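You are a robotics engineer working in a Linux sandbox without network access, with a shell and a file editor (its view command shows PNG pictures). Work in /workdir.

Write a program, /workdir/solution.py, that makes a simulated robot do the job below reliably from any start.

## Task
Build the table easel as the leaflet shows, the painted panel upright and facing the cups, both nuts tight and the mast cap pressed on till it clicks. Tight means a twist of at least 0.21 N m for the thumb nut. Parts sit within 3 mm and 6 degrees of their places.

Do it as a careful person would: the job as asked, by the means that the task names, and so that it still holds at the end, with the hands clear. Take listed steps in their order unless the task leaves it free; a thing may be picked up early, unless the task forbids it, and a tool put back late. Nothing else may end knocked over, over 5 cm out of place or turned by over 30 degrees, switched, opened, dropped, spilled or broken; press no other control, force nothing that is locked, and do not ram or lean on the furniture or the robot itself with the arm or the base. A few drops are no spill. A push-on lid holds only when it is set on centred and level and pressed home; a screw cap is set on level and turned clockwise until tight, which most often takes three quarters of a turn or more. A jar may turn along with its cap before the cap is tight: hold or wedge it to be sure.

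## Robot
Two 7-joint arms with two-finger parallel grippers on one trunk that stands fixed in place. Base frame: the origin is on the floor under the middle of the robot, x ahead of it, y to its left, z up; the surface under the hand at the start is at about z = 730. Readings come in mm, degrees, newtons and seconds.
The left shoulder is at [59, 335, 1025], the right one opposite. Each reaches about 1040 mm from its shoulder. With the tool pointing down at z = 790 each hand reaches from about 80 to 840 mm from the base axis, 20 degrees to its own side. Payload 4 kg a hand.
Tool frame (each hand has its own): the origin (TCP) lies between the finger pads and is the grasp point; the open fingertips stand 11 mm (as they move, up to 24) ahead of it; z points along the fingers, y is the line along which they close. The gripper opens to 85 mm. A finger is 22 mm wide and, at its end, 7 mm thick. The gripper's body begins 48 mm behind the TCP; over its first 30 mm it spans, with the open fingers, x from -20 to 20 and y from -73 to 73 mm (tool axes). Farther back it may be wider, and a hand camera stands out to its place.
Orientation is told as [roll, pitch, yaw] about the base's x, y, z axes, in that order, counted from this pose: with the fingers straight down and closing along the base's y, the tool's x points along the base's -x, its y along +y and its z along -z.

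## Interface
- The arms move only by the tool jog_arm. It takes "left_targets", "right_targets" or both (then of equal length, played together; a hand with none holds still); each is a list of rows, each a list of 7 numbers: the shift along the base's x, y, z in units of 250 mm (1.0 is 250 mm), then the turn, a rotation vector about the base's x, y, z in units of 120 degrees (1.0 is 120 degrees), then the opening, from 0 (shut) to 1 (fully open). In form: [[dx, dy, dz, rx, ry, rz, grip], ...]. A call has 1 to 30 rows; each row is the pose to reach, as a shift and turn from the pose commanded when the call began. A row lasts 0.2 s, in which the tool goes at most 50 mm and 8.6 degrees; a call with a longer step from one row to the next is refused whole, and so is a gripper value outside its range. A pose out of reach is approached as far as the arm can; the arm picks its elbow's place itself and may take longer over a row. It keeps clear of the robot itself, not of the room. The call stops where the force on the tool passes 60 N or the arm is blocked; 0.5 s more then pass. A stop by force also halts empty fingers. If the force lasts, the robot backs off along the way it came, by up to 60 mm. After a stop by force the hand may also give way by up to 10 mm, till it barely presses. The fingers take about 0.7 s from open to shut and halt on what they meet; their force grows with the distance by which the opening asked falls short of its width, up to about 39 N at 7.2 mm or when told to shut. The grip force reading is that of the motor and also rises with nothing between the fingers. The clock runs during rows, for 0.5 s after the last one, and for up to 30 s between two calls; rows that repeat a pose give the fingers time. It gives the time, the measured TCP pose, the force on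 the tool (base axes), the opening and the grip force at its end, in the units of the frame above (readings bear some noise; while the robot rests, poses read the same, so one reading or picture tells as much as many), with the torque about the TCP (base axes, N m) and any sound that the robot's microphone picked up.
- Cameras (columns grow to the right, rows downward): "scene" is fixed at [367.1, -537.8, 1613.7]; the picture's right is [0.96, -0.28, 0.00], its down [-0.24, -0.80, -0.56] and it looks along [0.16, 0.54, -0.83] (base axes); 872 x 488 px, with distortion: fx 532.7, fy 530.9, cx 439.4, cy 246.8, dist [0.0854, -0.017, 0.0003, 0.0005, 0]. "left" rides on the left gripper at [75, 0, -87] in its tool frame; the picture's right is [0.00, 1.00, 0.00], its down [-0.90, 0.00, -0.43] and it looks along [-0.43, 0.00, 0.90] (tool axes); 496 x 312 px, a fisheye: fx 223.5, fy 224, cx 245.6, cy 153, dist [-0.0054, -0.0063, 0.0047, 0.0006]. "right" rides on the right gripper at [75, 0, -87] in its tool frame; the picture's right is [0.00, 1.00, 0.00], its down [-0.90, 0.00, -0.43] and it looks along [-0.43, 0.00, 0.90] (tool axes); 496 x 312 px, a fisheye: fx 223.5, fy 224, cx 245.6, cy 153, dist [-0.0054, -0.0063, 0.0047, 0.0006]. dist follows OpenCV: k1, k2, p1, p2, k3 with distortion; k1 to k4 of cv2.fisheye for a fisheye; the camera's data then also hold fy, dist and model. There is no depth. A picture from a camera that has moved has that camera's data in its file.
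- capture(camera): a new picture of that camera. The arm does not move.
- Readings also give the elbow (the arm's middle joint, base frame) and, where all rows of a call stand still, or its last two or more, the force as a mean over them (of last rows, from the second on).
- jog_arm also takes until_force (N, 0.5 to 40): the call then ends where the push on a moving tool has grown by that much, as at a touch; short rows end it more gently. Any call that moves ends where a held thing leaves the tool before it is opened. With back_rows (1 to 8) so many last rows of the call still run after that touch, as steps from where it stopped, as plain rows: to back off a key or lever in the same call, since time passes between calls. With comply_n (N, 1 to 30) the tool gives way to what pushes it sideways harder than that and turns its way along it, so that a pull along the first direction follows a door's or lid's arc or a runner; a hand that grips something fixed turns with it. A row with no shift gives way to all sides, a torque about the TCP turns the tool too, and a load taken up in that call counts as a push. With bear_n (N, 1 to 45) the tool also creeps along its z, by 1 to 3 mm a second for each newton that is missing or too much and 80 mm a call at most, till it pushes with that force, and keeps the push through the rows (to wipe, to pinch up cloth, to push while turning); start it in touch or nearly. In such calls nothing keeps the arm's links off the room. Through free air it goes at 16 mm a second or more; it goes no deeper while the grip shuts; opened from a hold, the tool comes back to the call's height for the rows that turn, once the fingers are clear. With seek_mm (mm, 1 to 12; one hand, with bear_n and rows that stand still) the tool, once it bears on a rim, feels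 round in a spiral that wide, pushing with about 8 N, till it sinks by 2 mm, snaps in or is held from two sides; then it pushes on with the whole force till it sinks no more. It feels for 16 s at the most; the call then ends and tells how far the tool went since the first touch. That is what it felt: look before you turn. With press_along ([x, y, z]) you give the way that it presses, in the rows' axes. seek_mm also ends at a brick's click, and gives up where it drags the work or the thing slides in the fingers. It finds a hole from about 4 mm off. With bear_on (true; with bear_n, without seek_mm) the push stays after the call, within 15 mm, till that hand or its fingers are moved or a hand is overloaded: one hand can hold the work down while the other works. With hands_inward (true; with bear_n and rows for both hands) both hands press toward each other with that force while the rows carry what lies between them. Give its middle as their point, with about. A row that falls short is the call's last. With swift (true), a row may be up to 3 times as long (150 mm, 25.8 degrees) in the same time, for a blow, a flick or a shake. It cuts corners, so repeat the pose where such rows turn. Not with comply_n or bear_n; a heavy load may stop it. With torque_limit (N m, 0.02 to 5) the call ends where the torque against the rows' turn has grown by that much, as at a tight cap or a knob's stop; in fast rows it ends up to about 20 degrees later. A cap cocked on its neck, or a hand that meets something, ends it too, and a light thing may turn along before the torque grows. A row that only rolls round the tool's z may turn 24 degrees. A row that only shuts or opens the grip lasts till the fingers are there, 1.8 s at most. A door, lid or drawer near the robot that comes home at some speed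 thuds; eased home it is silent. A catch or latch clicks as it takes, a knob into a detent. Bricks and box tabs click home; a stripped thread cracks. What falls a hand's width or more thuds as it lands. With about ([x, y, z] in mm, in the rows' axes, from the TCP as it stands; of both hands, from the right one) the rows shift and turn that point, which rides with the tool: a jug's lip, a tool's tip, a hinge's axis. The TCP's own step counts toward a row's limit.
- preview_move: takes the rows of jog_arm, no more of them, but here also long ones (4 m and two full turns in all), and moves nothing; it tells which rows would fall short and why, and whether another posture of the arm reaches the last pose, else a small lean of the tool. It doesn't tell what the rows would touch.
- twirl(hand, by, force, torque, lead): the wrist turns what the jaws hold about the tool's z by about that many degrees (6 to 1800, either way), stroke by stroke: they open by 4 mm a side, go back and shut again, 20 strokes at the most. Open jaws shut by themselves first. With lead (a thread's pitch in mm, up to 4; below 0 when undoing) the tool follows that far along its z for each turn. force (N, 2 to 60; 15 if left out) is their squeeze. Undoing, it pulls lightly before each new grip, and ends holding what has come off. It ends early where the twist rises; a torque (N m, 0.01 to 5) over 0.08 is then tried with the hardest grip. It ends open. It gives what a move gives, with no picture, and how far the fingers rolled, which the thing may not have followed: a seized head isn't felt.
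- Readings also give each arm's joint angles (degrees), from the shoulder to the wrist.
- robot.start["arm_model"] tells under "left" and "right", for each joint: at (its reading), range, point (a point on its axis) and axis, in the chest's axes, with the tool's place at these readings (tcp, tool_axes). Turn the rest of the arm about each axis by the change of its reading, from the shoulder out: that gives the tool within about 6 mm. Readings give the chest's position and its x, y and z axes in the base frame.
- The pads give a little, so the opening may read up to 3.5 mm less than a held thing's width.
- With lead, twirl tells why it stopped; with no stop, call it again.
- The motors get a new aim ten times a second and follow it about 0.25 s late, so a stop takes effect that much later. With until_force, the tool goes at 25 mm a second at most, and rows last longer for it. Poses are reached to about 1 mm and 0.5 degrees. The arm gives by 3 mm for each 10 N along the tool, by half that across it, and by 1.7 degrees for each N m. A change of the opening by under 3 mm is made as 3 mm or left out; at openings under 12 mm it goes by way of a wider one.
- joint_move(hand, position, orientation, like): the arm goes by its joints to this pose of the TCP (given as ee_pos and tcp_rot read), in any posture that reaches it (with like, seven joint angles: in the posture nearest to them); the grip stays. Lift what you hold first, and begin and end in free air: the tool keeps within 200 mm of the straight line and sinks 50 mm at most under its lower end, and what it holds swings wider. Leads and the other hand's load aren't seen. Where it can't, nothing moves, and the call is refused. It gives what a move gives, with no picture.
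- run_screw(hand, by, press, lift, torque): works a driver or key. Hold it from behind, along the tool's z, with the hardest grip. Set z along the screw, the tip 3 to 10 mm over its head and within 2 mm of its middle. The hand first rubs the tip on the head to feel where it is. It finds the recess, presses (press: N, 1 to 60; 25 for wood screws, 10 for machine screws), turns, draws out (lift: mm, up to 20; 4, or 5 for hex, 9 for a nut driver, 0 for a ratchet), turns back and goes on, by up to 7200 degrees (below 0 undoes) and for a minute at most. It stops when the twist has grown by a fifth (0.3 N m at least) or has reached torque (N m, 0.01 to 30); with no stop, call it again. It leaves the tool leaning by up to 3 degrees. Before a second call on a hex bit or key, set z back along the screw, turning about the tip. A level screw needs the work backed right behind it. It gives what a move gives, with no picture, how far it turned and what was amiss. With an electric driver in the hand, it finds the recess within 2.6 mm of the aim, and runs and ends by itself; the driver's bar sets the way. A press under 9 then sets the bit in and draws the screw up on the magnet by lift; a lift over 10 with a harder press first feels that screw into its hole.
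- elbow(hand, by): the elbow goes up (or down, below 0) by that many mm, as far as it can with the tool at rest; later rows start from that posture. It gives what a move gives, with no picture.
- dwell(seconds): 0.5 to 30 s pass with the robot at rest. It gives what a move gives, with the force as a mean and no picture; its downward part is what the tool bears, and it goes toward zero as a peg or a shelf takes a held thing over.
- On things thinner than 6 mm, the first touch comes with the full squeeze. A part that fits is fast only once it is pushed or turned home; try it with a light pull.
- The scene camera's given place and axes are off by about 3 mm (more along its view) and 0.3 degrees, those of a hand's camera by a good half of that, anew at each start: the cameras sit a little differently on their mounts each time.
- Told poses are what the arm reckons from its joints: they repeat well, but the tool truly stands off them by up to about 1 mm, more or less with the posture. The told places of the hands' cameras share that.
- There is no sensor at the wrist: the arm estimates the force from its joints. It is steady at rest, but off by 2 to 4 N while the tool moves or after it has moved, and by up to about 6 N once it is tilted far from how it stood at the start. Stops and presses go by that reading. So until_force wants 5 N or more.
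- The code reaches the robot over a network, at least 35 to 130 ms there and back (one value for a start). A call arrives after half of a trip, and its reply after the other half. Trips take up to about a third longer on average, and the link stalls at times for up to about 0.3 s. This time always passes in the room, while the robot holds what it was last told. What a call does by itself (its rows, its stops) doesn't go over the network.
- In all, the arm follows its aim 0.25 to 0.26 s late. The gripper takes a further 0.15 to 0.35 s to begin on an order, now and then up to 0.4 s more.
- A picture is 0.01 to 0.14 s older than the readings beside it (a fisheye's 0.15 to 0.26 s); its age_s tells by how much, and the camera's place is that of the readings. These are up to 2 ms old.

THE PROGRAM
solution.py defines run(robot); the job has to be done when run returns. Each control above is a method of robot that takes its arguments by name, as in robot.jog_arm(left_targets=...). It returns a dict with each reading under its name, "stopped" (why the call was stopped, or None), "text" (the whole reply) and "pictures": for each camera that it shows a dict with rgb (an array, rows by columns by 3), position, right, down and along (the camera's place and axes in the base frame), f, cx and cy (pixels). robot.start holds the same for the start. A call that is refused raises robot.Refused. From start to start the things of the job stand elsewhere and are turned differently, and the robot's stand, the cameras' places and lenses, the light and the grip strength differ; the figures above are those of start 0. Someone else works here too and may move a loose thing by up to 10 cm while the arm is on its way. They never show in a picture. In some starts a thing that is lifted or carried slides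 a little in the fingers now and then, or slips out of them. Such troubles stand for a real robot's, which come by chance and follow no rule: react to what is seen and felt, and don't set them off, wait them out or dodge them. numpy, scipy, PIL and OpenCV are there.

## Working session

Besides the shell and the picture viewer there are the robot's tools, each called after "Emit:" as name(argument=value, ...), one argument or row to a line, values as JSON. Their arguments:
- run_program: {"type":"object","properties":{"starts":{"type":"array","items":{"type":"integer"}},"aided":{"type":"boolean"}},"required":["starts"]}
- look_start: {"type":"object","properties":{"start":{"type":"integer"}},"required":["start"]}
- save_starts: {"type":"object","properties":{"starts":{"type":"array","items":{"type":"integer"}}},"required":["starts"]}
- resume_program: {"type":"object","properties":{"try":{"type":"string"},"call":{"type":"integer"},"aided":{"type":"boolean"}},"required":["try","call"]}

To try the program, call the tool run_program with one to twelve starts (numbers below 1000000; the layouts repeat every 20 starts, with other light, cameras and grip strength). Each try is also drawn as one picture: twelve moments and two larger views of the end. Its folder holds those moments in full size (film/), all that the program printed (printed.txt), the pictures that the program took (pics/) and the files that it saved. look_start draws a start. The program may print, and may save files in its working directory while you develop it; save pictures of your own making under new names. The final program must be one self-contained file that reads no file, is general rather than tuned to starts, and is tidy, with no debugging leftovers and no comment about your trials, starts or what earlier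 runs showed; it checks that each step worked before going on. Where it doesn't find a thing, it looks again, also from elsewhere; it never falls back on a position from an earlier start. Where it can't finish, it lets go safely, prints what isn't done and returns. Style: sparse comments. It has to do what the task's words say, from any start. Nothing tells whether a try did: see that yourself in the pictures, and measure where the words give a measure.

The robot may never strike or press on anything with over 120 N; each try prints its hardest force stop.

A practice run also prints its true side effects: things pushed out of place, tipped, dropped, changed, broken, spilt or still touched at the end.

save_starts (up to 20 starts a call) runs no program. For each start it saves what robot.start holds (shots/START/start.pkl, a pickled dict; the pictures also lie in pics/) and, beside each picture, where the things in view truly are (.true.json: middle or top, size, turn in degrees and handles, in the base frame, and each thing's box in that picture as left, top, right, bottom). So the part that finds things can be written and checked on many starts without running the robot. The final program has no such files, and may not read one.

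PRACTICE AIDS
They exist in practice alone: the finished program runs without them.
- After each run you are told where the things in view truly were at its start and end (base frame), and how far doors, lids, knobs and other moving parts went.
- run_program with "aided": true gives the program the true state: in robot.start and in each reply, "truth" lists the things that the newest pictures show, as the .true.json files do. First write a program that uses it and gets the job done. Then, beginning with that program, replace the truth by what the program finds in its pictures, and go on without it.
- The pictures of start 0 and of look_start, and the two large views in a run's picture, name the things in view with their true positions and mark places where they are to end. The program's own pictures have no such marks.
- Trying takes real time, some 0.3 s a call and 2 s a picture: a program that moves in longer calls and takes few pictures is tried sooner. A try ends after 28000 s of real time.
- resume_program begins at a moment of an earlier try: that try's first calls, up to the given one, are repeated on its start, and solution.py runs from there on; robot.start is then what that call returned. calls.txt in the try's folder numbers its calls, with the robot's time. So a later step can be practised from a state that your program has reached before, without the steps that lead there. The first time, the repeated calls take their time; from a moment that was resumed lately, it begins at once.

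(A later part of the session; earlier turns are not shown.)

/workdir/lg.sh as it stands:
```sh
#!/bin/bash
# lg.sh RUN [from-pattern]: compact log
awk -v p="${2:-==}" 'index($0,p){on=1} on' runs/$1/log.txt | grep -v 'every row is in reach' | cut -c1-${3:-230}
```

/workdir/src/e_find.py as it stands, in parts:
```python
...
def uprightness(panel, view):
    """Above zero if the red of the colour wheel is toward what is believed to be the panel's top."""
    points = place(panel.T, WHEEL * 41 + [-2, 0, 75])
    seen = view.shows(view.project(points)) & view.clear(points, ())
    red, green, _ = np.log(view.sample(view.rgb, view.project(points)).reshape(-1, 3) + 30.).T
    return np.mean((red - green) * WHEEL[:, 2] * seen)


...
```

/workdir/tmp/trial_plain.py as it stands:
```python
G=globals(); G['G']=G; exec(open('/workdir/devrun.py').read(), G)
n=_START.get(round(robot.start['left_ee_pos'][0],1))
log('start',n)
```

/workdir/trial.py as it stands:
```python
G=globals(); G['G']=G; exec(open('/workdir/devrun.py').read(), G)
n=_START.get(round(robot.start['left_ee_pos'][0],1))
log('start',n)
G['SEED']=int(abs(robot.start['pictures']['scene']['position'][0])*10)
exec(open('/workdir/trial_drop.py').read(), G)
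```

Emit:
run_program(
  starts=[0,2,3,4,5,7,8,9,10,14,16,18],
  aided=true,
)

```text
start 0: the program ran to its end; ended at 1171 s after 428 calls; force stops 0; side effects: none; picture: runs/067_start0/film.png
truly, at the start (base frame, mm): easel upright middle [602.0, 240.0, 752.0], turned -90.0 degrees; thick washer middle [465.0, -135.0, 752.0], turned -90.0 degrees; white water cup middle [576.0, -297.0, 759.0], turned 78.0 degrees; easel upright middle [602.0, 296.0, 752.0], turned -90.0 degrees; thick washer middle [465.0, -185.0, 752.0], turned -90.0 degrees; white water cup middle [789.0, -235.0, 747.0], turned -93.0 degrees; dark peg middle [553.0, -125.0, 750.0], turned -90.0 degrees; dark peg middle [553.0, -177.0, 750.0], turned -90.0 degrees; dark peg middle [537.0, -229.0, 750.0], turned -90.0 degrees; grooved ledge middle [474.0, 84.0, 757.0], turned -78.0 degrees; easel cross rail middle [590.0, 360.0, 753.0], turned 0.0 degrees; short mast middle [512.0, 427.0, 749.0], turned -90.0 degrees; painted panel middle [699.0, -245.0, 817.0], turned -90.0 degrees; panel clamp middle [618.0, 427.0, 753.0], turned -90.0 degrees; thumb nut middle [415.0, -255.0, 740.0], turned -131.0 degrees; thumb nut middle [510.0, -333.0, 749.0], turned 132.0 degrees
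truly, at the end (base frame, mm): easel upright middle [602.0, 240.0, 752.0], turned -90.0 degrees; thick washer middle [465.0, -135.0, 752.0], turned -90.0 degrees; white water cup middle [575.0, -298.0, 759.0], turned 75.0 degrees; easel upright middle [602.0, 296.0, 752.0], turned -90.0 degrees; thick washer middle [465.0, -185.0, 752.0], turned -90.0 degrees; white water cup middle [789.0, -235.0, 747.0], turned -93.0 degrees; dark peg middle [552.0, -124.0, 750.0], turned -94.0 degrees; dark peg middle [532.0, -135.0, 749.0], turned -112.0 degrees; dark peg middle [541.0, -230.0, 750.0], turned -96.0 degrees; grooved ledge middle [474.0, 84.0, 757.0], turned -78.0 degrees; easel cross rail middle [590.0, 360.0, 753.0], turned 0.0 degrees; short mast middle [512.0, 427.0, 749.0], turned -90.0 degrees; painted panel middle [707.0, -246.0, 817.0], turned -90.0 degrees; panel clamp middle [618.0, 427.0, 753.0], turned -90.0 degrees; thumb nut middle [415.0, -254.0, 740.0], turned -132.0 degrees; thumb nut middle [510.0, -333.0, 749.0], turned 132.0 degrees
Not done: enough; still to fit: upright, peg, ledge, rail, washer, nut, mast, panel, clamp, cap, cup

start 2: the program ran to its end; ended at 455 s after 138 calls; force stops 0; side effects: none; picture: runs/067_start2/film.png
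truly, at the start (base frame, mm): easel upright middle [552.0, 340.0, 752.0], turned -90.0 degrees; thick washer middle [415.0, -35.0, 752.0], turned -90.0 degrees; white water cup middle [443.0, -240.0, 759.0], turned -175.0 degrees; easel upright middle [552.0, 396.0, 752.0], turned -90.0 degrees; thick washer middle [415.0, -85.0, 752.0], turned -90.0 degrees; white water cup middle [745.0, 255.0, 749.0], turned -94.0 degrees; dark peg middle [503.0, -25.0, 750.0], turned -90.0 degrees; dark peg middle [503.0, -77.0, 750.0], turned -90.0 degrees; dark peg middle [487.0, -129.0, 750.0], turned -90.0 degrees; grooved ledge middle [425.0, 155.0, 757.0], turned -90.0 degrees; easel cross rail middle [466.0, 600.0, 746.0], turned 0.0 degrees; short mast middle [462.0, 527.0, 749.0], turned -90.0 degrees; painted panel middle [648.0, -145.0, 817.0], turned -90.0 degrees; panel clamp middle [558.0, 497.0, 753.0], turned -38.0 degrees; thumb nut middle [547.0, -150.0, 749.0], turned 75.0 degrees; thumb nut middle [384.0, -209.0, 749.0], turned 111.0 degrees
truly, at the end (base frame, mm): easel upright middle [552.0, 340.0, 752.0], turned -90.0 degrees; thick washer middle [415.0, -35.0, 752.0], turned -90.0 degrees; white water cup middle [443.0, -240.0, 759.0], turned -175.0 degrees; easel upright middle [552.0, 396.0, 752.0], turned -90.0 degrees; thick washer middle [415.0, -85.0, 752.0], turned -90.0 degrees; white water cup middle [745.0, 255.0, 749.0], turned -94.0 degrees; dark peg middle [503.0, -25.0, 750.0], turned -90.0 degrees; dark peg middle [503.0, -77.0, 750.0], turned -90.0 degrees; dark peg middle [487.0, -129.0, 750.0], turned -90.0 degrees; grooved ledge middle [425.0, 155.0, 757.0], turned -90.0 degrees; easel cross rail middle [466.0, 600.0, 746.0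], turned 0.0 degrees; short mast middle [462.0, 527.0, 749.0], turned -90.0 degrees; painted panel middle [577.0, -77.0, 802.0], turned 1.0 degrees; panel clamp middle [558.0, 497.0, 753.0], turned -38.0 degrees; thumb nut middle [547.0, -150.0, 749.0], turned 75.0 degrees; thumb nut middle [384.0, -209.0, 749.0], turned 111.0 degrees
Not done: the panel was not found; still to fit: upright, peg, ledge, rail, washer, nut, mast, panel, clamp, cap, cup

start 3: the program ran to its end; ended at 929 s after 329 calls; force stops 0; side effects: none; picture: runs/067_start3/film.png
truly, at the start (base frame, mm): easel upright middle [502.0, 340.0, 752.0], turned -90.0 degrees; thick washer middle [365.0, -35.0, 752.0], turned -90.0 degrees; white water cup middle [471.0, -177.0, 759.0], turned 151.0 degrees; easel upright middle [502.0, 396.0, 752.0], turned -90.0 degrees; thick washer middle [365.0, -85.0, 752.0], turned -90.0 degrees; white water cup middle [545.0, -133.0, 759.0], turned 110.0 degrees; dark peg middle [453.0, -25.0, 750.0], turned -90.0 degrees; dark peg middle [453.0, -77.0, 750.0], turned -90.0 degrees; dark peg middle [437.0, -129.0, 750.0], turned -90.0 degrees; grooved ledge middle [375.0, 155.0, 757.0], turned -90.0 degrees; easel cross rail middle [490.0, 460.0, 753.0], turned 0.0 degrees; short mast middle [412.0, 527.0, 749.0], turned -90.0 degrees; painted panel middle [598.0, -145.0, 817.0], turned -90.0 degrees; panel clamp middle [556.0, 603.0, 743.0], turned 11.0 degrees; thumb nut middle [506.0, -236.0, 749.0], turned 113.0 degrees; thumb nut middle [326.0, -106.0, 749.0], turned 88.0 degrees
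truly, at the end (base frame, mm): easel upright middle [502.0, 340.0, 752.0], turned -90.0 degrees; thick washer middle [364.0, -48.0, 748.0], turned -82.0 degrees; white water cup middle [471.0, -177.0, 759.0], turned 151.0 degrees; easel upright middle [502.0, 396.0, 752.0], turned -90.0 degrees; thick washer middle [365.0, -85.0, 752.0], turned -90.0 degrees; white water cup middle [549.0, -134.0, 759.0], turned 108.0 degrees; dark peg middle [440.0, -45.0, 749.0], turned 107.0 degrees; dark peg middle [452.0, -76.0, 750.0], turned -90.0 degrees; dark peg middle [442.0, -96.0, 749.0], turned -93.0 degrees; grooved ledge middle [375.0, 155.0, 757.0], turned -90.0 degrees; easel cross rail middle [490.0, 460.0, 753.0], turned 0.0 degrees; short mast middle [412.0, 527.0, 749.0], turned -90.0 degrees; painted panel middle [597.0, -145.0, 817.0], turned -90.0 degrees; panel clamp middle [556.0, 603.0, 743.0], turned 11.0 degrees; thumb nut middle [506.0, -236.0, 749.0], turned 113.0 degrees; thumb nut middle [326.0, -106.0, 749.0], turned 88.0 degrees
Not done: enough; still to fit: upright, peg, ledge, rail, washer, nut, mast, panel, clamp, cap, cup

start 4: the program ran to its end; ended at 443 s after 159 calls; force stops 0; side effects: none; picture: runs/067_start4/film.png
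truly, at the start (base frame, mm): easel upright middle [452.0, 140.0, 752.0], turned -90.0 degrees; thick washer middle [315.0, -235.0, 752.0], turned -90.0 degrees; white water cup middle [364.0, -457.0, 759.0], turned 58.0 degrees; easel upright middle [452.0, 196.0, 752.0], turned -90.0 degrees; thick washer middle [315.0, -285.0, 752.0], turned -90.0 degrees; white water cup middle [551.0, -243.0, 759.0], turned -47.0 degrees; dark peg middle [403.0, -225.0, 750.0], turned -90.0 degrees; dark peg middle [403.0, -277.0, 750.0], turned -90.0 degrees; dark peg middle [387.0, -329.0, 750.0], turned -90.0 degrees; grooved ledge middle [277.0, -17.0, 757.0], turned -83.0 degrees; easel cross rail middle [395.0, 260.0, 753.0], turned -172.0 degrees; short mast middle [362.0, 327.0, 749.0], turned -90.0 degrees; painted panel middle [548.0, -345.0, 817.0], turned -90.0 degrees; panel clamp middle [527.0, 368.0, 749.0], turned 51.0 degrees; thumb nut middle [483.0, -208.0, 749.0], turned 128.0 degrees; thumb nut middle [462.0, -418.0, 749.0], turned 12.0 degrees
truly, at the end (base frame, mm): easel upright middle [452.0, 140.0, 752.0], turned -90.0 degrees; thick washer middle [315.0, -235.0, 752.0], turned -90.0 degrees; white water cup middle [364.0, -457.0, 759.0], turned 58.0 degrees; easel upright middle [452.0, 196.0, 752.0], turned -90.0 degrees; thick washer middle [315.0, -285.0, 752.0], turned -90.0 degrees; white water cup middle [552.0, -243.0, 759.0], turned -47.0 degrees; dark peg middle [403.0, -226.0, 750.0], turned -85.0 degrees; dark peg middle [403.0, -276.0, 750.0], turned -93.0 degrees; dark peg middle [387.0, -330.0, 750.0], turned -96.0 degrees; grooved ledge middle [277.0, -17.0, 757.0], turned -83.0 degrees; easel cross rail middle [395.0, 260.0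, 753.0], turned -172.0 degrees; short mast middle [362.0, 327.0, 749.0], turned -90.0 degrees; painted panel middle [527.0, 547.0, 732.0], turned -160.0 degrees; panel clamp middle [527.0, 368.0, 749.0], turned 51.0 degrees; thumb nut middle [479.0, -207.0, 749.0], turned 119.0 degrees; thumb nut middle [462.0, -418.0, 749.0], turned 12.0 degrees
Not done: there is no way to take the fallen panel; still to fit: upright, peg, ledge, rail, washer, nut, mast, panel, clamp, cap, cup

start 5: the program ran to its end; ended at 457 s after 135 calls; force stops 0; side effects: none; picture: runs/067_start5/film.png
truly, at the start (base frame, mm): easel upright middle [502.0, 240.0, 752.0], turned -90.0 degrees; thick washer middle [365.0, -135.0, 752.0], turned -90.0 degrees; white water cup middle [490.0, -325.0, 759.0], turned -26.0 degrees; easel upright middle [502.0, 296.0, 752.0], turned -90.0 degrees; thick washer middle [365.0, -185.0, 752.0], turned -90.0 degrees; white water cup middle [547.0, -257.0, 759.0], turned 149.0 degrees; dark peg middle [453.0, -125.0, 750.0], turned -90.0 degrees; dark peg middle [453.0, -177.0, 750.0], turned -90.0 degrees; dark peg middle [437.0, -229.0, 750.0], turned -90.0 degrees; grooved ledge middle [375.0, 55.0, 757.0], turned -90.0 degrees; easel cross rail middle [623.0, 451.0, 753.0], turned -47.0 degrees; short mast middle [412.0, 427.0, 749.0], turned -90.0 degrees; painted panel middle [598.0, -245.0, 817.0], turned -90.0 degrees; panel clamp middle [472.0, 484.0, 749.0], turned -79.0 degrees; thumb nut middle [314.0, -119.0, 740.0], turned 74.0 degrees; thumb nut middle [413.0, -353.0, 749.0], turned 153.0 degrees
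truly, at the end (base frame, mm): easel upright middle [502.0, 240.0, 752.0], turned -90.0 degrees; thick washer middle [365.0, -135.0, 752.0], turned -90.0 degrees; white water cup middle [490.0, -325.0, 759.0], turned -26.0 degrees; easel upright middle [502.0, 296.0, 752.0], turned -90.0 degrees; thick washer middle [365.0, -185.0, 752.0], turned -90.0 degrees; white water cup middle [547.0, -257.0, 759.0], turned 149.0 degrees; dark peg middle [453.0, -125.0, 750.0], turned -90.0 degrees; dark peg middle [453.0, -177.0, 750.0], turned -90.0 degrees; dark peg middle [437.0, -229.0, 750.0], turned -90.0 degrees; grooved ledge middle [375.0, 55.0, 757.0], turned -90.0 degrees; easel cross rail middle [623.0, 451.0, 753.0], turned -47.0 degrees; short mast middle [412.0, 427.0, 749.0], turned -90.0 degrees; painted panel middle [428.0, -15.0, 772.0], turned -90.0 degrees; panel clamp middle [472.0, 484.0, 749.0], turned -79.0 degrees; thumb nut middle [314.0, -119.0, 740.0], turned 73.0 degrees; thumb nut middle [413.0, -353.0, 749.0], turned 153.0 degrees
Not done: there is no way to take the fallen panel; still to fit: upright, peg, ledge, rail, washer, nut, mast, panel, clamp, cap, cup

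start 7: the program ran to its end; ended at 603 s after 178 calls; force stops 0; side effects: none; picture: runs/067_start7/film.png
truly, at the start (base frame, mm): easel upright middle [602.0, 290.0, 752.0], turned -90.0 degrees; thick washer middle [465.0, -85.0, 752.0], turned -90.0 degrees; white water cup middle [430.0, -291.0, 759.0], turned -88.0 degrees; easel upright middle [602.0, 346.0, 752.0], turned -90.0 degrees; thick washer middle [465.0, -135.0, 752.0], turned -90.0 degrees; white water cup middle [689.0, -304.0, 759.0], turned 99.0 degrees; dark peg middle [553.0, -75.0, 750.0], turned -90.0 degrees; dark peg middle [553.0, -127.0, 750.0], turned -90.0 degrees; dark peg middle [537.0, -179.0, 750.0], turned -90.0 degrees; grooved ledge middle [475.0, 105.0, 757.0], turned -90.0 degrees; easel cross rail middle [590.0, 410.0, 753.0], turned 0.0 degrees; short mast middle [512.0, 477.0, 749.0], turned -90.0 degrees; painted panel middle [698.0, -195.0, 817.0], turned -90.0 degrees; panel clamp middle [648.0, 507.0, 752.0], turned -145.0 degrees; thumb nut middle [539.0, -338.0, 744.0], turned 177.0 degrees; thumb nut middle [633.0, -249.0, 749.0], turned 78.0 degrees
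truly, at the end (base frame, mm): easel upright middle [602.0, 290.0, 752.0], turned -90.0 degrees; thick washer middle [465.0, -85.0, 752.0], turned -90.0 degrees; white water cup middle [430.0, -291.0, 759.0], turned -88.0 degrees; easel upright middle [602.0, 346.0, 752.0], turned -90.0 degrees; thick washer middle [465.0, -135.0, 752.0], turned -90.0 degrees; white water cup middle [689.0, -304.0, 759.0], turned 99.0 degrees; dark peg middle [553.0, -75.0, 750.0], turned -90.0 degrees; dark peg middle [553.0, -127.0, 750.0], turned -90.0 degrees; dark peg middle [537.0, -179.0, 750.0], turned -90.0 degrees; grooved ledge middle [475.0, 105.0, 757.0], turned -90.0 degrees; easel cross rail middle [590.0, 410.0, 753.0], turned 0.0 degrees; short mast middle [512.0, 477.0, 749.0], turned -90.0 degrees; painted panel middle [714.0, -168.0, 760.0], turned 173.0 degrees; panel clamp middle [648.0, 507.0, 752.0], turned -145.0 degrees; thumb nut middle [539.0, -338.0, 744.0], turned 177.0 degrees; thumb nut middle [633.0, -249.0, 749.0], turned 78.0 degrees
Not done: the panel was not found; still to fit: upright, peg, ledge, rail, washer, nut, mast, panel, clamp, cap, cup

start 8: the program ran to its end; ended at 813 s after 284 calls; force stops 0; side effects: none; picture: runs/067_start8/film.png
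truly, at the start (base frame, mm): easel upright middle [502.0, 190.0, 752.0], turned -90.0 degrees; thick washer middle [365.0, -185.0, 752.0], turned -90.0 degrees; white water cup middle [529.0, -286.0, 759.0], turned -130.0 degrees; easel upright middle [502.0, 246.0, 752.0], turned -90.0 degrees; thick washer middle [365.0, -235.0, 752.0], turned -90.0 degrees; white water cup middle [641.0, 8.0, 759.0], turned -177.0 degrees; dark peg middle [453.0, -175.0, 750.0], turned -90.0 degrees; dark peg middle [453.0, -227.0, 750.0], turned -90.0 degrees; dark peg middle [437.0, -279.0, 750.0], turned -90.0 degrees; grooved ledge middle [361.0, -45.0, 757.0], turned 95.0 degrees; easel cross rail middle [429.0, 324.0, 753.0], turned -6.0 degrees; short mast middle [412.0, 377.0, 749.0], turned -90.0 degrees; painted panel middle [598.0, -295.0, 817.0], turned -90.0 degrees; panel clamp middle [507.0, 442.0, 747.0], turned 61.0 degrees; thumb nut middle [480.0, -349.0, 749.0], turned 179.0 degrees; thumb nut middle [489.0, -416.0, 749.0], turned 137.0 degrees
truly, at the end (base frame, mm): easel upright middle [502.0, 190.0, 752.0], turned -90.0 degrees; thick washer middle [365.0, -185.0, 752.0], turned -90.0 degrees; white water cup middle [528.0, -287.0, 759.0], turned -130.0 degrees; easel upright middle [502.0, 246.0, 752.0], turned -90.0 degrees; thick washer middle [365.0, -235.0, 752.0], turned -90.0 degrees; white water cup middle [641.0, 8.0, 759.0], turned -177.0 degrees; dark peg middle [453.0, -175.0, 750.0], turned -89.0 degrees; dark peg middle [453.0, -227.0, 750.0], turned -89.0 degrees; dark peg middle [437.0, -279.0, 750.0], turned -90.0 degrees; grooved ledge middle [361.0, -45.0, 757.0], turned 95.0 degrees; easel cross rail middle [429.0, 324.0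, 753.0], turned -6.0 degrees; short mast middle [412.0, 377.0, 749.0], turned -90.0 degrees; painted panel middle [608.0, -296.0, 817.0], turned -90.0 degrees; panel clamp middle [507.0, 442.0, 747.0], turned 61.0 degrees; thumb nut middle [480.0, -349.0, 749.0], turned 179.0 degrees; thumb nut middle [489.0, -416.0, 749.0], turned 137.0 degrees
Not done: enough; still to fit: upright, peg, ledge, rail, washer, nut, mast, panel, clamp, cap, cup

start 9: the program ran to its end; ended at 263 s after 76 calls; force stops 0; side effects: none; picture: runs/067_start9/film.png
truly, at the start (base frame, mm): easel upright middle [602.0, 340.0, 752.0], turned -90.0 degrees; thick washer middle [465.0, -35.0, 752.0], turned -90.0 degrees; white water cup middle [619.0, -315.0, 749.0], turned -5.0 degrees; easel upright middle [602.0, 396.0, 752.0], turned -90.0 degrees; thick washer middle [465.0, -85.0, 752.0], turned -90.0 degrees; white water cup middle [780.0, 41.0, 752.0], turned -86.0 degrees; dark peg middle [553.0, -25.0, 750.0], turned -90.0 degrees; dark peg middle [553.0, -77.0, 750.0], turned -90.0 degrees; dark peg middle [537.0, -129.0, 750.0], turned -90.0 degrees; grooved ledge middle [475.0, 155.0, 757.0], turned -90.0 degrees; easel cross rail middle [590.0, 460.0, 753.0], turned 0.0 degrees; short mast middle [512.0, 527.0, 749.0], turned -90.0 degrees; painted panel middle [698.0, -145.0, 817.0], turned -90.0 degrees; panel clamp middle [602.0, 583.0, 747.0], turned -24.0 degrees; thumb nut middle [541.0, -269.0, 749.0], turned 71.0 degrees; thumb nut middle [506.0, -189.0, 749.0], turned -64.0 degrees
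truly, at the end (base frame, mm): easel upright middle [602.0, 340.0, 752.0], turned -90.0 degrees; thick washer middle [465.0, -35.0, 752.0], turned -90.0 degrees; white water cup middle [619.0, -315.0, 749.0], turned -5.0 degrees; easel upright middle [602.0, 396.0, 752.0], turned -90.0 degrees; thick washer middle [465.0, -85.0, 752.0], turned -90.0 degrees; white water cup middle [781.0, 41.0, 752.0], turned -86.0 degrees; dark peg middle [553.0, -25.0, 750.0], turned -90.0 degrees; dark peg middle [553.0, -77.0, 750.0], turned -90.0 degrees; dark peg middle [537.0, -129.0, 750.0], turned -90.0 degrees; grooved ledge middle [475.0, 155.0, 757.0], turned -90.0 degrees; easel cross rail middle [590.0, 460.0, 753.0], turned 0.0 degrees; short mast middle [512.0, 527.0, 749.0], turned -90.0 degrees; painted panel middle [743.0, -115.0, 751.0], turned -177.0 degrees; panel clamp middle [602.0, 583.0, 747.0], turned -24.0 degrees; thumb nut middle [541.0, -269.0, 749.0], turned 71.0 degrees; thumb nut middle [506.0, -189.0, 749.0], turned -64.0 degrees
Not done: the panel was not found; still to fit: upright, peg, ledge, rail, washer, nut, mast, panel, clamp, cap, cup

start 10: the program ran to its end; ended at 565 s after 193 calls; force stops 0; side effects: none; picture: runs/067_start10/film.png
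truly, at the start (base frame, mm): easel upright middle [452.0, 340.0, 752.0], turned -90.0 degrees; thick washer middle [315.0, -35.0, 752.0], turned -90.0 degrees; white water cup middle [479.0, -314.0, 749.0], turned -2.0 degrees; easel upright middle [452.0, 396.0, 752.0], turned -90.0 degrees; thick washer middle [315.0, -85.0, 752.0], turned -90.0 degrees; white water cup middle [625.0, -173.0, 752.0], turned 134.0 degrees; dark peg middle [403.0, -25.0, 750.0], turned -90.0 degrees; dark peg middle [403.0, -77.0, 750.0], turned -90.0 degrees; dark peg middle [387.0, -129.0, 750.0], turned -90.0 degrees; grooved ledge middle [294.0, 279.0, 757.0], turned -88.0 degrees; easel cross rail middle [440.0, 460.0, 753.0], turned 0.0 degrees; short mast middle [362.0, 527.0, 749.0], turned -90.0 degrees; painted panel middle [549.0, -145.0, 817.0], turned -90.0 degrees; panel clamp middle [449.0, 601.0, 744.0], turned -85.0 degrees; thumb nut middle [392.0, -273.0, 749.0], turned 102.0 degrees; thumb nut middle [462.0, -199.0, 749.0], turned -74.0 degrees
truly, at the end (base frame, mm): easel upright middle [452.0, 340.0, 752.0], turned -90.0 degrees; thick washer middle [315.0, -35.0, 752.0], turned -90.0 degrees; white water cup middle [479.0, -314.0, 749.0], turned -2.0 degrees; easel upright middle [452.0, 396.0, 752.0], turned -90.0 degrees; thick washer middle [315.0, -85.0, 752.0], turned -90.0 degrees; white water cup middle [625.0, -173.0, 752.0], turned 134.0 degrees; dark peg middle [403.0, -20.0, 752.0], turned -126.0 degrees; dark peg middle [403.0, -77.0, 750.0], turned -89.0 degrees; dark peg middle [387.0, -129.0, 750.0], turned -91.0 degrees; grooved ledge middle [294.0, 279.0, 757.0], turned -88.0 degrees; easel cross rail middle [440.0, 460.0, 753.0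], turned 0.0 degrees; short mast middle [362.0, 527.0, 749.0], turned -90.0 degrees; painted panel middle [558.0, -144.0, 817.0], turned -90.0 degrees; panel clamp middle [449.0, 601.0, 744.0], turned -86.0 degrees; thumb nut middle [392.0, -273.0, 749.0], turned 102.0 degrees; thumb nut middle [462.0, -199.0, 749.0], turned -74.0 degrees
Not done: enough; still to fit: upright, peg, ledge, rail, washer, nut, mast, panel, clamp, cap, cup

start 14: the program ran to its end; ended at 593 s after 191 calls; force stops 0; side effects: easel panel on the floor; picture: runs/067_start14/film.png
truly, at the start (base frame, mm): easel upright middle [652.0, 190.0, 752.0], turned -90.0 degrees; thick washer middle [515.0, -185.0, 752.0], turned -90.0 degrees; white water cup middle [608.0, -441.0, 753.0], turned 86.0 degrees; easel upright middle [652.0, 246.0, 752.0], turned -90.0 degrees; thick washer middle [515.0, -235.0, 752.0], turned -90.0 degrees; white water cup middle [842.0, -274.0, 747.0], turned 164.0 degrees; dark peg middle [603.0, -175.0, 750.0], turned -90.0 degrees; dark peg middle [603.0, -227.0, 750.0], turned -90.0 degrees; dark peg middle [587.0, -279.0, 750.0], turned -90.0 degrees; grooved ledge middle [485.0, 17.0, 757.0], turned -92.0 degrees; easel cross rail middle [544.0, 339.0, 753.0], turned 179.0 degrees; short mast middle [562.0, 377.0, 749.0], turned -90.0 degrees; painted panel middle [748.0, -295.0, 817.0], turned -90.0 degrees; panel clamp middle [762.0, 448.0, 743.0], turned -11.0 degrees; thumb nut middle [690.0, -270.0, 749.0], turned 146.0 degrees; thumb nut middle [466.0, -432.0, 740.0], turned 106.0 degrees
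truly, at the end (base frame, mm): easel upright middle [652.0, 190.0, 752.0], turned -90.0 degrees; thick washer middle [515.0, -185.0, 752.0], turned -90.0 degrees; white water cup middle [608.0, -441.0, 753.0], turned 86.0 degrees; easel upright middle [652.0, 246.0, 752.0], turned -90.0 degrees; thick washer middle [515.0, -235.0, 752.0], turned -90.0 degrees; white water cup middle [842.0, -274.0, 747.0], turned 164.0 degrees; dark peg middle [603.0, -175.0, 750.0], turned -90.0 degrees; dark peg middle [603.0, -227.0, 750.0], turned -90.0 degrees; dark peg middle [587.0, -279.0, 750.0], turned -90.0 degrees; grooved ledge middle [485.0, 17.0, 757.0], turned -92.0 degrees; easel cross rail middle [544.0, 339.0, 753.0], turned 179.0 degrees; short mast middle [562.0, 377.0, 749.0], turned -90.0 degrees; painted panel middle [261.0, 306.0, 2.0], turned -29.0 degrees; panel clamp middle [762.0, 448.0, 743.0], turned -11.0 degrees; thumb nut middle [690.0, -270.0, 749.0], turned 146.0 degrees; thumb nut middle [466.0, -432.0, 740.0], turned 106.0 degrees
Not done: the panel was not found; still to fit: upright, peg, ledge, rail, washer, nut, mast, panel, clamp, cap, cup

start 16: the program ran to its end; ended at 955 s after 339 calls; force stops 0; side effects: none; picture: runs/067_start16/film.png
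truly, at the start (base frame, mm): easel upright middle [652.0, 290.0, 752.0], turned -90.0 degrees; thick washer middle [515.0, -85.0, 752.0], turned -90.0 degrees; white water cup middle [569.0, -315.0, 759.0], turned 161.0 degrees; easel upright middle [652.0, 346.0, 752.0], turned -90.0 degrees; thick washer middle [515.0, -135.0, 752.0], turned -90.0 degrees; white water cup middle [845.0, -66.0, 749.0], turned -87.0 degrees; dark peg middle [603.0, -75.0, 750.0], turned -90.0 degrees; dark peg middle [603.0, -127.0, 750.0], turned -90.0 degrees; dark peg middle [587.0, -179.0, 750.0], turned -90.0 degrees; grooved ledge middle [498.0, 121.0, 757.0], turned -70.0 degrees; easel cross rail middle [640.0, 410.0, 753.0], turned 0.0 degrees; short mast middle [562.0, 477.0, 749.0], turned -90.0 degrees; painted panel middle [749.0, -195.0, 817.0], turned -90.0 degrees; panel clamp middle [686.0, 491.0, 753.0], turned 83.0 degrees; thumb nut middle [500.0, -179.0, 749.0], turned 31.0 degrees; thumb nut middle [659.0, -238.0, 749.0], turned 131.0 degrees
truly, at the end (base frame, mm): easel upright middle [652.0, 290.0, 752.0], turned -90.0 degrees; thick washer middle [515.0, -85.0, 752.0], turned -90.0 degrees; white water cup middle [569.0, -315.0, 759.0], turned 161.0 degrees; easel upright middle [652.0, 346.0, 752.0], turned -90.0 degrees; thick washer middle [515.0, -135.0, 752.0], turned -90.0 degrees; white water cup middle [845.0, -66.0, 749.0], turned -87.0 degrees; dark peg middle [603.0, -75.0, 750.0], turned -90.0 degrees; dark peg middle [602.0, -128.0, 750.0], turned -86.0 degrees; dark peg middle [587.0, -180.0, 750.0], turned -94.0 degrees; grooved ledge middle [498.0, 121.0, 757.0], turned -70.0 degrees; easel cross rail middle [640.0, 410.0, 753.0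], turned 0.0 degrees; short mast middle [562.0, 477.0, 749.0], turned -90.0 degrees; painted panel middle [531.0, 552.0, 749.0], turned 145.0 degrees; panel clamp middle [686.0, 491.0, 753.0], turned 83.0 degrees; thumb nut middle [500.0, -179.0, 749.0], turned 31.0 degrees; thumb nut middle [659.0, -238.0, 749.0], turned 131.0 degrees
Not done: the panel was not found; still to fit: upright, peg, ledge, rail, washer, nut, mast, panel, clamp, cap, cup

start 18: the program ran to its end; ended at 395 s after 118 calls; force stops 0; side effects: none; picture: runs/067_start18/film.png
truly, at the start (base frame, mm): easel upright middle [552.0, 290.0, 752.0], turned -90.0 degrees; thick washer middle [415.0, -85.0, 752.0], turned -90.0 degrees; white water cup middle [392.0, -306.0, 759.0], turned 121.0 degrees; easel upright middle [552.0, 346.0, 752.0], turned -90.0 degrees; thick washer middle [415.0, -135.0, 752.0], turned -90.0 degrees; white water cup middle [726.0, -149.0, 747.0], turned 36.0 degrees; dark peg middle [503.0, -75.0, 750.0], turned -90.0 degrees; dark peg middle [503.0, -127.0, 750.0], turned -90.0 degrees; dark peg middle [487.0, -179.0, 750.0], turned -90.0 degrees; grooved ledge middle [425.0, 105.0, 757.0], turned -90.0 degrees; easel cross rail middle [565.0, 407.0, 753.0], turned 9.0 degrees; short mast middle [462.0, 477.0, 749.0], turned -90.0 degrees; painted panel middle [648.0, -195.0, 817.0], turned -90.0 degrees; panel clamp middle [404.0, 375.0, 749.0], turned 76.0 degrees; thumb nut middle [366.0, -117.0, 742.0], turned -17.0 degrees; thumb nut middle [568.0, -221.0, 749.0], turned 94.0 degrees
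truly, at the end (base frame, mm): easel upright middle [552.0, 290.0, 752.0], turned -90.0 degrees; thick washer middle [415.0, -85.0, 752.0], turned -90.0 degrees; white water cup middle [392.0, -306.0, 759.0], turned 121.0 degrees; easel upright middle [552.0, 346.0, 752.0], turned -90.0 degrees; thick washer middle [415.0, -135.0, 752.0], turned -90.0 degrees; white water cup middle [728.0, -149.0, 747.0], turned 37.0 degrees; dark peg middle [503.0, -75.0, 750.0], turned -90.0 degrees; dark peg middle [503.0, -127.0, 750.0], turned -90.0 degrees; dark peg middle [487.0, -179.0, 750.0], turned -90.0 degrees; grooved ledge middle [425.0, 105.0, 757.0], turned -90.0 degrees; easel cross rail middle [565.0, 407.0, 753.0], turned 9.0 degrees; short mast middle [462.0, 477.0, 749.0], turned -90.0 degrees; painted panel middle [647.0, -162.0, 758.0], turned -179.0 degrees; panel clamp middle [404.0, 375.0, 749.0], turned 76.0 degrees; thumb nut middle [366.0, -117.0, 742.0], turned -18.0 degrees; thumb nut middle [568.0, -221.0, 749.0], turned 94.0 degrees
Not done: the panel was not found; still to fit: upright, peg, ledge, rail, washer, nut, mast, panel, clamp, cap, cup
```

```bash
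cd /workdir
for d in runs/067_start*; do echo "#### $d"; bash lg.sh ${d#runs/} DROP 150 | grep -v "travel\|unwound\|heard\|moved\|  grip\|inspect\|^panel$\|^  File\|^    \|^Trace\|^$\|^EXC\|STOP" | head -14; tail -1 $d/log.txt; done
```

```text
#### runs/067_start0
END 1170.9 ['enough; still to fit: upright, peg, ledge, rail, washer, nut, mast, panel, clamp, cap, cup']
#### runs/067_start10
END 565.0 ['enough; still to fit: upright, peg, ledge, rail, washer, nut, mast, panel, clamp, cap, cup']
#### runs/067_start14
END 592.8 ['the panel was not found; still to fit: upright, peg, ledge, rail, washer, nut, mast, panel, clamp, cap, cup']
#### runs/067_start16
END 954.6 ['the panel was not found; still to fit: upright, peg, ledge, rail, washer, nut, mast, panel, clamp, cap, cup']
#### runs/067_start18
END 394.9 ['the panel was not found; still to fit: upright, peg, ledge, rail, washer, nut, mast, panel, clamp, cap, cup']
#### runs/067_start2
END 455.2 ['the panel was not found; still to fit: upright, peg, ledge, rail, washer, nut, mast, panel, clamp, cap, cup']
#### runs/067_start3
END 928.9 ['enough; still to fit: upright, peg, ledge, rail, washer, nut, mast, panel, clamp, cap, cup']
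#### runs/067_start4
END 442.4 ['there is no way to take the fallen panel; still to fit: upright, peg, ledge, rail, washer, nut, mast, panel, clamp, cap, cup']
#### runs/067_start5
END 456.9 ['there is no way to take the fallen panel; still to fit: upright, peg, ledge, rail, washer, nut, mast, panel, clamp, cap, cup']
#### runs/067_start7
END 602.7 ['the panel was not found; still to fit: upright, peg, ledge, rail, washer, nut, mast, panel, clamp, cap, cup']
#### runs/067_start8
END 813.1 ['enough; still to fit: upright, peg, ledge, rail, washer, nut, mast, panel, clamp, cap, cup']
#### runs/067_start9
END 263.5 ['the panel was not found; still to fit: upright, peg, ledge, rail, washer, nut, mast, panel, clamp, cap, cup']
```

```bash
cd /workdir && cp solution.py tmp/solution_dev_drop.py && cp tmp/solution_065.py solution.py && python -c "import solution; print('ok')" && wc solution.py && grep -nE "(^|[^.a-z_])log\(|note\(|open\(|trial|# dev|SKIP" solution.py | head; ls runs | tail -30; ls runs/065_start188 | head -20
```

```text
ok
  2825  18699 144443 solution.py
063_start186
064_start129
064_start176
064_start183
064_start186
065_start188
065_start189
065_start190
065_start191
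065_start192
065_start193
065_start194
065_start195
065_start196
065_start197
065_start198
065_start199
066_start194
067_start0
067_start10
067_start14
067_start16
067_start18
067_start2
067_start3
067_start4
067_start5
067_start7
067_start8
067_start9
calls.txt
film
film.png
pics
printed.txt
solution.py
```

```bash
cd /workdir && for s in $(seq 188 199); do printf "%s: " $s; cmp -s solution.py runs/065_start$s/solution.py && printf "same file | " || printf "DIFFERENT | "; tr '\n' ' ' < runs/065_start$s/printed.txt | cut -c1-200; echo; done; echo; grep -nE "^(import|from) " solution.py; echo; grep -nE "truth|pickle|np\.load|np\.save|imread|imwrite|exec\(" solution.py | head; echo "comments:"; grep -nE "#" solution.py | cut -c1-170 | head -40; echo; tail -25 solution.py; cp tmp/trial_plain.py trial.py
```

```text
188: same file | 
189: same file | 
190: same file | 
191: same file | 
192: same file | 
193: same file | 
194: same file | Not done: the panel was not found; still to fit: panel, clamp, cap, cup 

195: same file | 
196: same file | 
197: same file | 
198: same file | 
199: same file | 

2:import contextlib
3:import functools
4:import itertools
6:import cv2
7:import numpy as np
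8:from scipy.spatial.transform import Rotation

comments:
21:# ---------------------------------------------------------------- rigid motions
107:# ---------------------------------------------------------------- solids and shapes
295:# ---------------------------------------------------------------- the kit
338:# How each kind may lie (apart from its heading): as a rule, and after a fall. Then the headings that look alike.
366:# ---------------------------------------------------------------- the gripper
399:# ---------------------------------------------------------------- pictures
405:# Likeness from brightness, warmth and redness, all measured against the mat's grey.
634:# ---------------------------------------------------------------- finding things
640:# How far the tops of the easel's flat parts lie over their origins.
780:        # The panel's edges are bare wood.
805:        # A thing that looks a little too small seems to lie farther off, which is no real shift.
912:        # Without its cradle a peg rests on its tip.
949:    # The cap is so round that its outline says little about its tilt and height.
1005:# ---------------------------------------------------------------- an arm's reach and bulk
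1199:# ---------------------------------------------------------------- grips and plans
1201:# For each kind: the closing axes with the widths across them, the spots to grip, and how far the tips go past a spot.
1401:# ---------------------------------------------------------------- moving and looking
1403:# The table stands in a corner: the arms keep within this distance to the left of the mat's middle.
1405:# From this height a hand may swing about without meeting the easel.
1440:        # A part may have slipped out while only the other arm moved.
1463:                # Shut fingers that come away from a touch are taken to have lost something.
1470:                # The joints stick a little, so the commanded pose is learnt from many readings.
1560:            # The arm is in its own way: it rolls off the wrist's stop or goes back the way it came, and lifts its elbow.
1605:        # The hand's pose and the camera's are two noisy readings of the same thing.
1643:    # ------------------------------------------------------------ taking stock
1730:        # One that has not fallen may still stand about where it stood.
1776:# ---------------------------------------------------------------- building
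1778:# The leaflet's steps: a part, and on which side of the easel it goes.
1784:# The thread's pitch, the height of a tight nut on its post, and more turning than it takes to get there.
1787:# How far the parts that take a peg give way under a push.
1789:# Sharp-edged fits go in corner first: the corner, the tilt, where it starts beside its place and how far past that it is drawn.
1796:# How deep that corner is when the tilted part rests on the rim.
1824:        # The ledge keeps what tilt its play allows, which spares the arm's reach.
1873:        # A cup's bottom has play; only its wall, which begins higher up, fits closely.
1879:    # ------------------------------------------------------------ keeping track
1987:        # The hand's own camera cannot tell how a peg or a washer tilts.
2005:    # ------------------------------------------------------------ taking and letting go
2033:        # A washer that lies flat offers so little edge that the fingertips have to brush the ground.
2043:        # The fingers centre a part and square it up, but leave it as it was along the pads.
2133:        # A tilted part that cannot be taken square is taken a little askew.

                self.faults.append(f'the {thing.kind} is not seen in its place')
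            elif thing.kind == 'cup' and openness(thing, views) < -.4:
                self.faults.append('a cup stands upside down')

    def leave(self):
        """Puts down what is still held and takes the hands away."""
        for arm in self.arms if self.mat else ():
            for action in (self.put_back, self.escape):
                with contextlib.suppress(Failed, Astray, self.robot.Refused):
                    if arm.thing:
                        action(arm)
            with contextlib.suppress(Failed, self.robot.Refused):
                self.park(arm)


def run(robot):
    builder = Builder(robot)
    try:
        builder.build()
    except Exception as reason:
        left = dict.fromkeys(kind for kind, side in STEPS if (kind, side) not in builder.fitted)
        builder.faults.append(f'{reason}; still to fit: {", ".join(left) or "nothing"}')
    builder.leave()
    for fault in builder.faults:
        print('Not done:', fault)
```

```bash
cd /workdir && head -5 runs/065_start188/calls.txt | cut -c1-220; for s in $(seq 188 199); do printf "%s: calls %s, thud %s, left-tool %s\n" $s $(wc -l < runs/065_start$s/calls.txt) $(grep -ci thud runs/065_start$s/calls.txt) $(grep -ciE "left the|slip" runs/065_start$s/calls.txt); done
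```

```text
1 1.7 s jog_arm
2 1.8 s capture
3 1.8 s capture
4 3.4 s jog_arm
5 3.4 s capture
188: calls 648, thud 0, left-tool 0
189: calls 641, thud 0, left-tool 0
190: calls 713, thud 0, left-tool 0
191: calls 632, thud 0, left-tool 0
192: calls 614, thud 0, left-tool 0
193: calls 696, thud 0, left-tool 0
194: calls 496, thud 0, left-tool 0
195: calls 681, thud 0, left-tool 0
196: calls 799, thud 0, left-tool 0
197: calls 615, thud 0, left-tool 0
198: calls 662, thud 0, left-tool 0
199: calls 638, thud 0, left-tool 0
```

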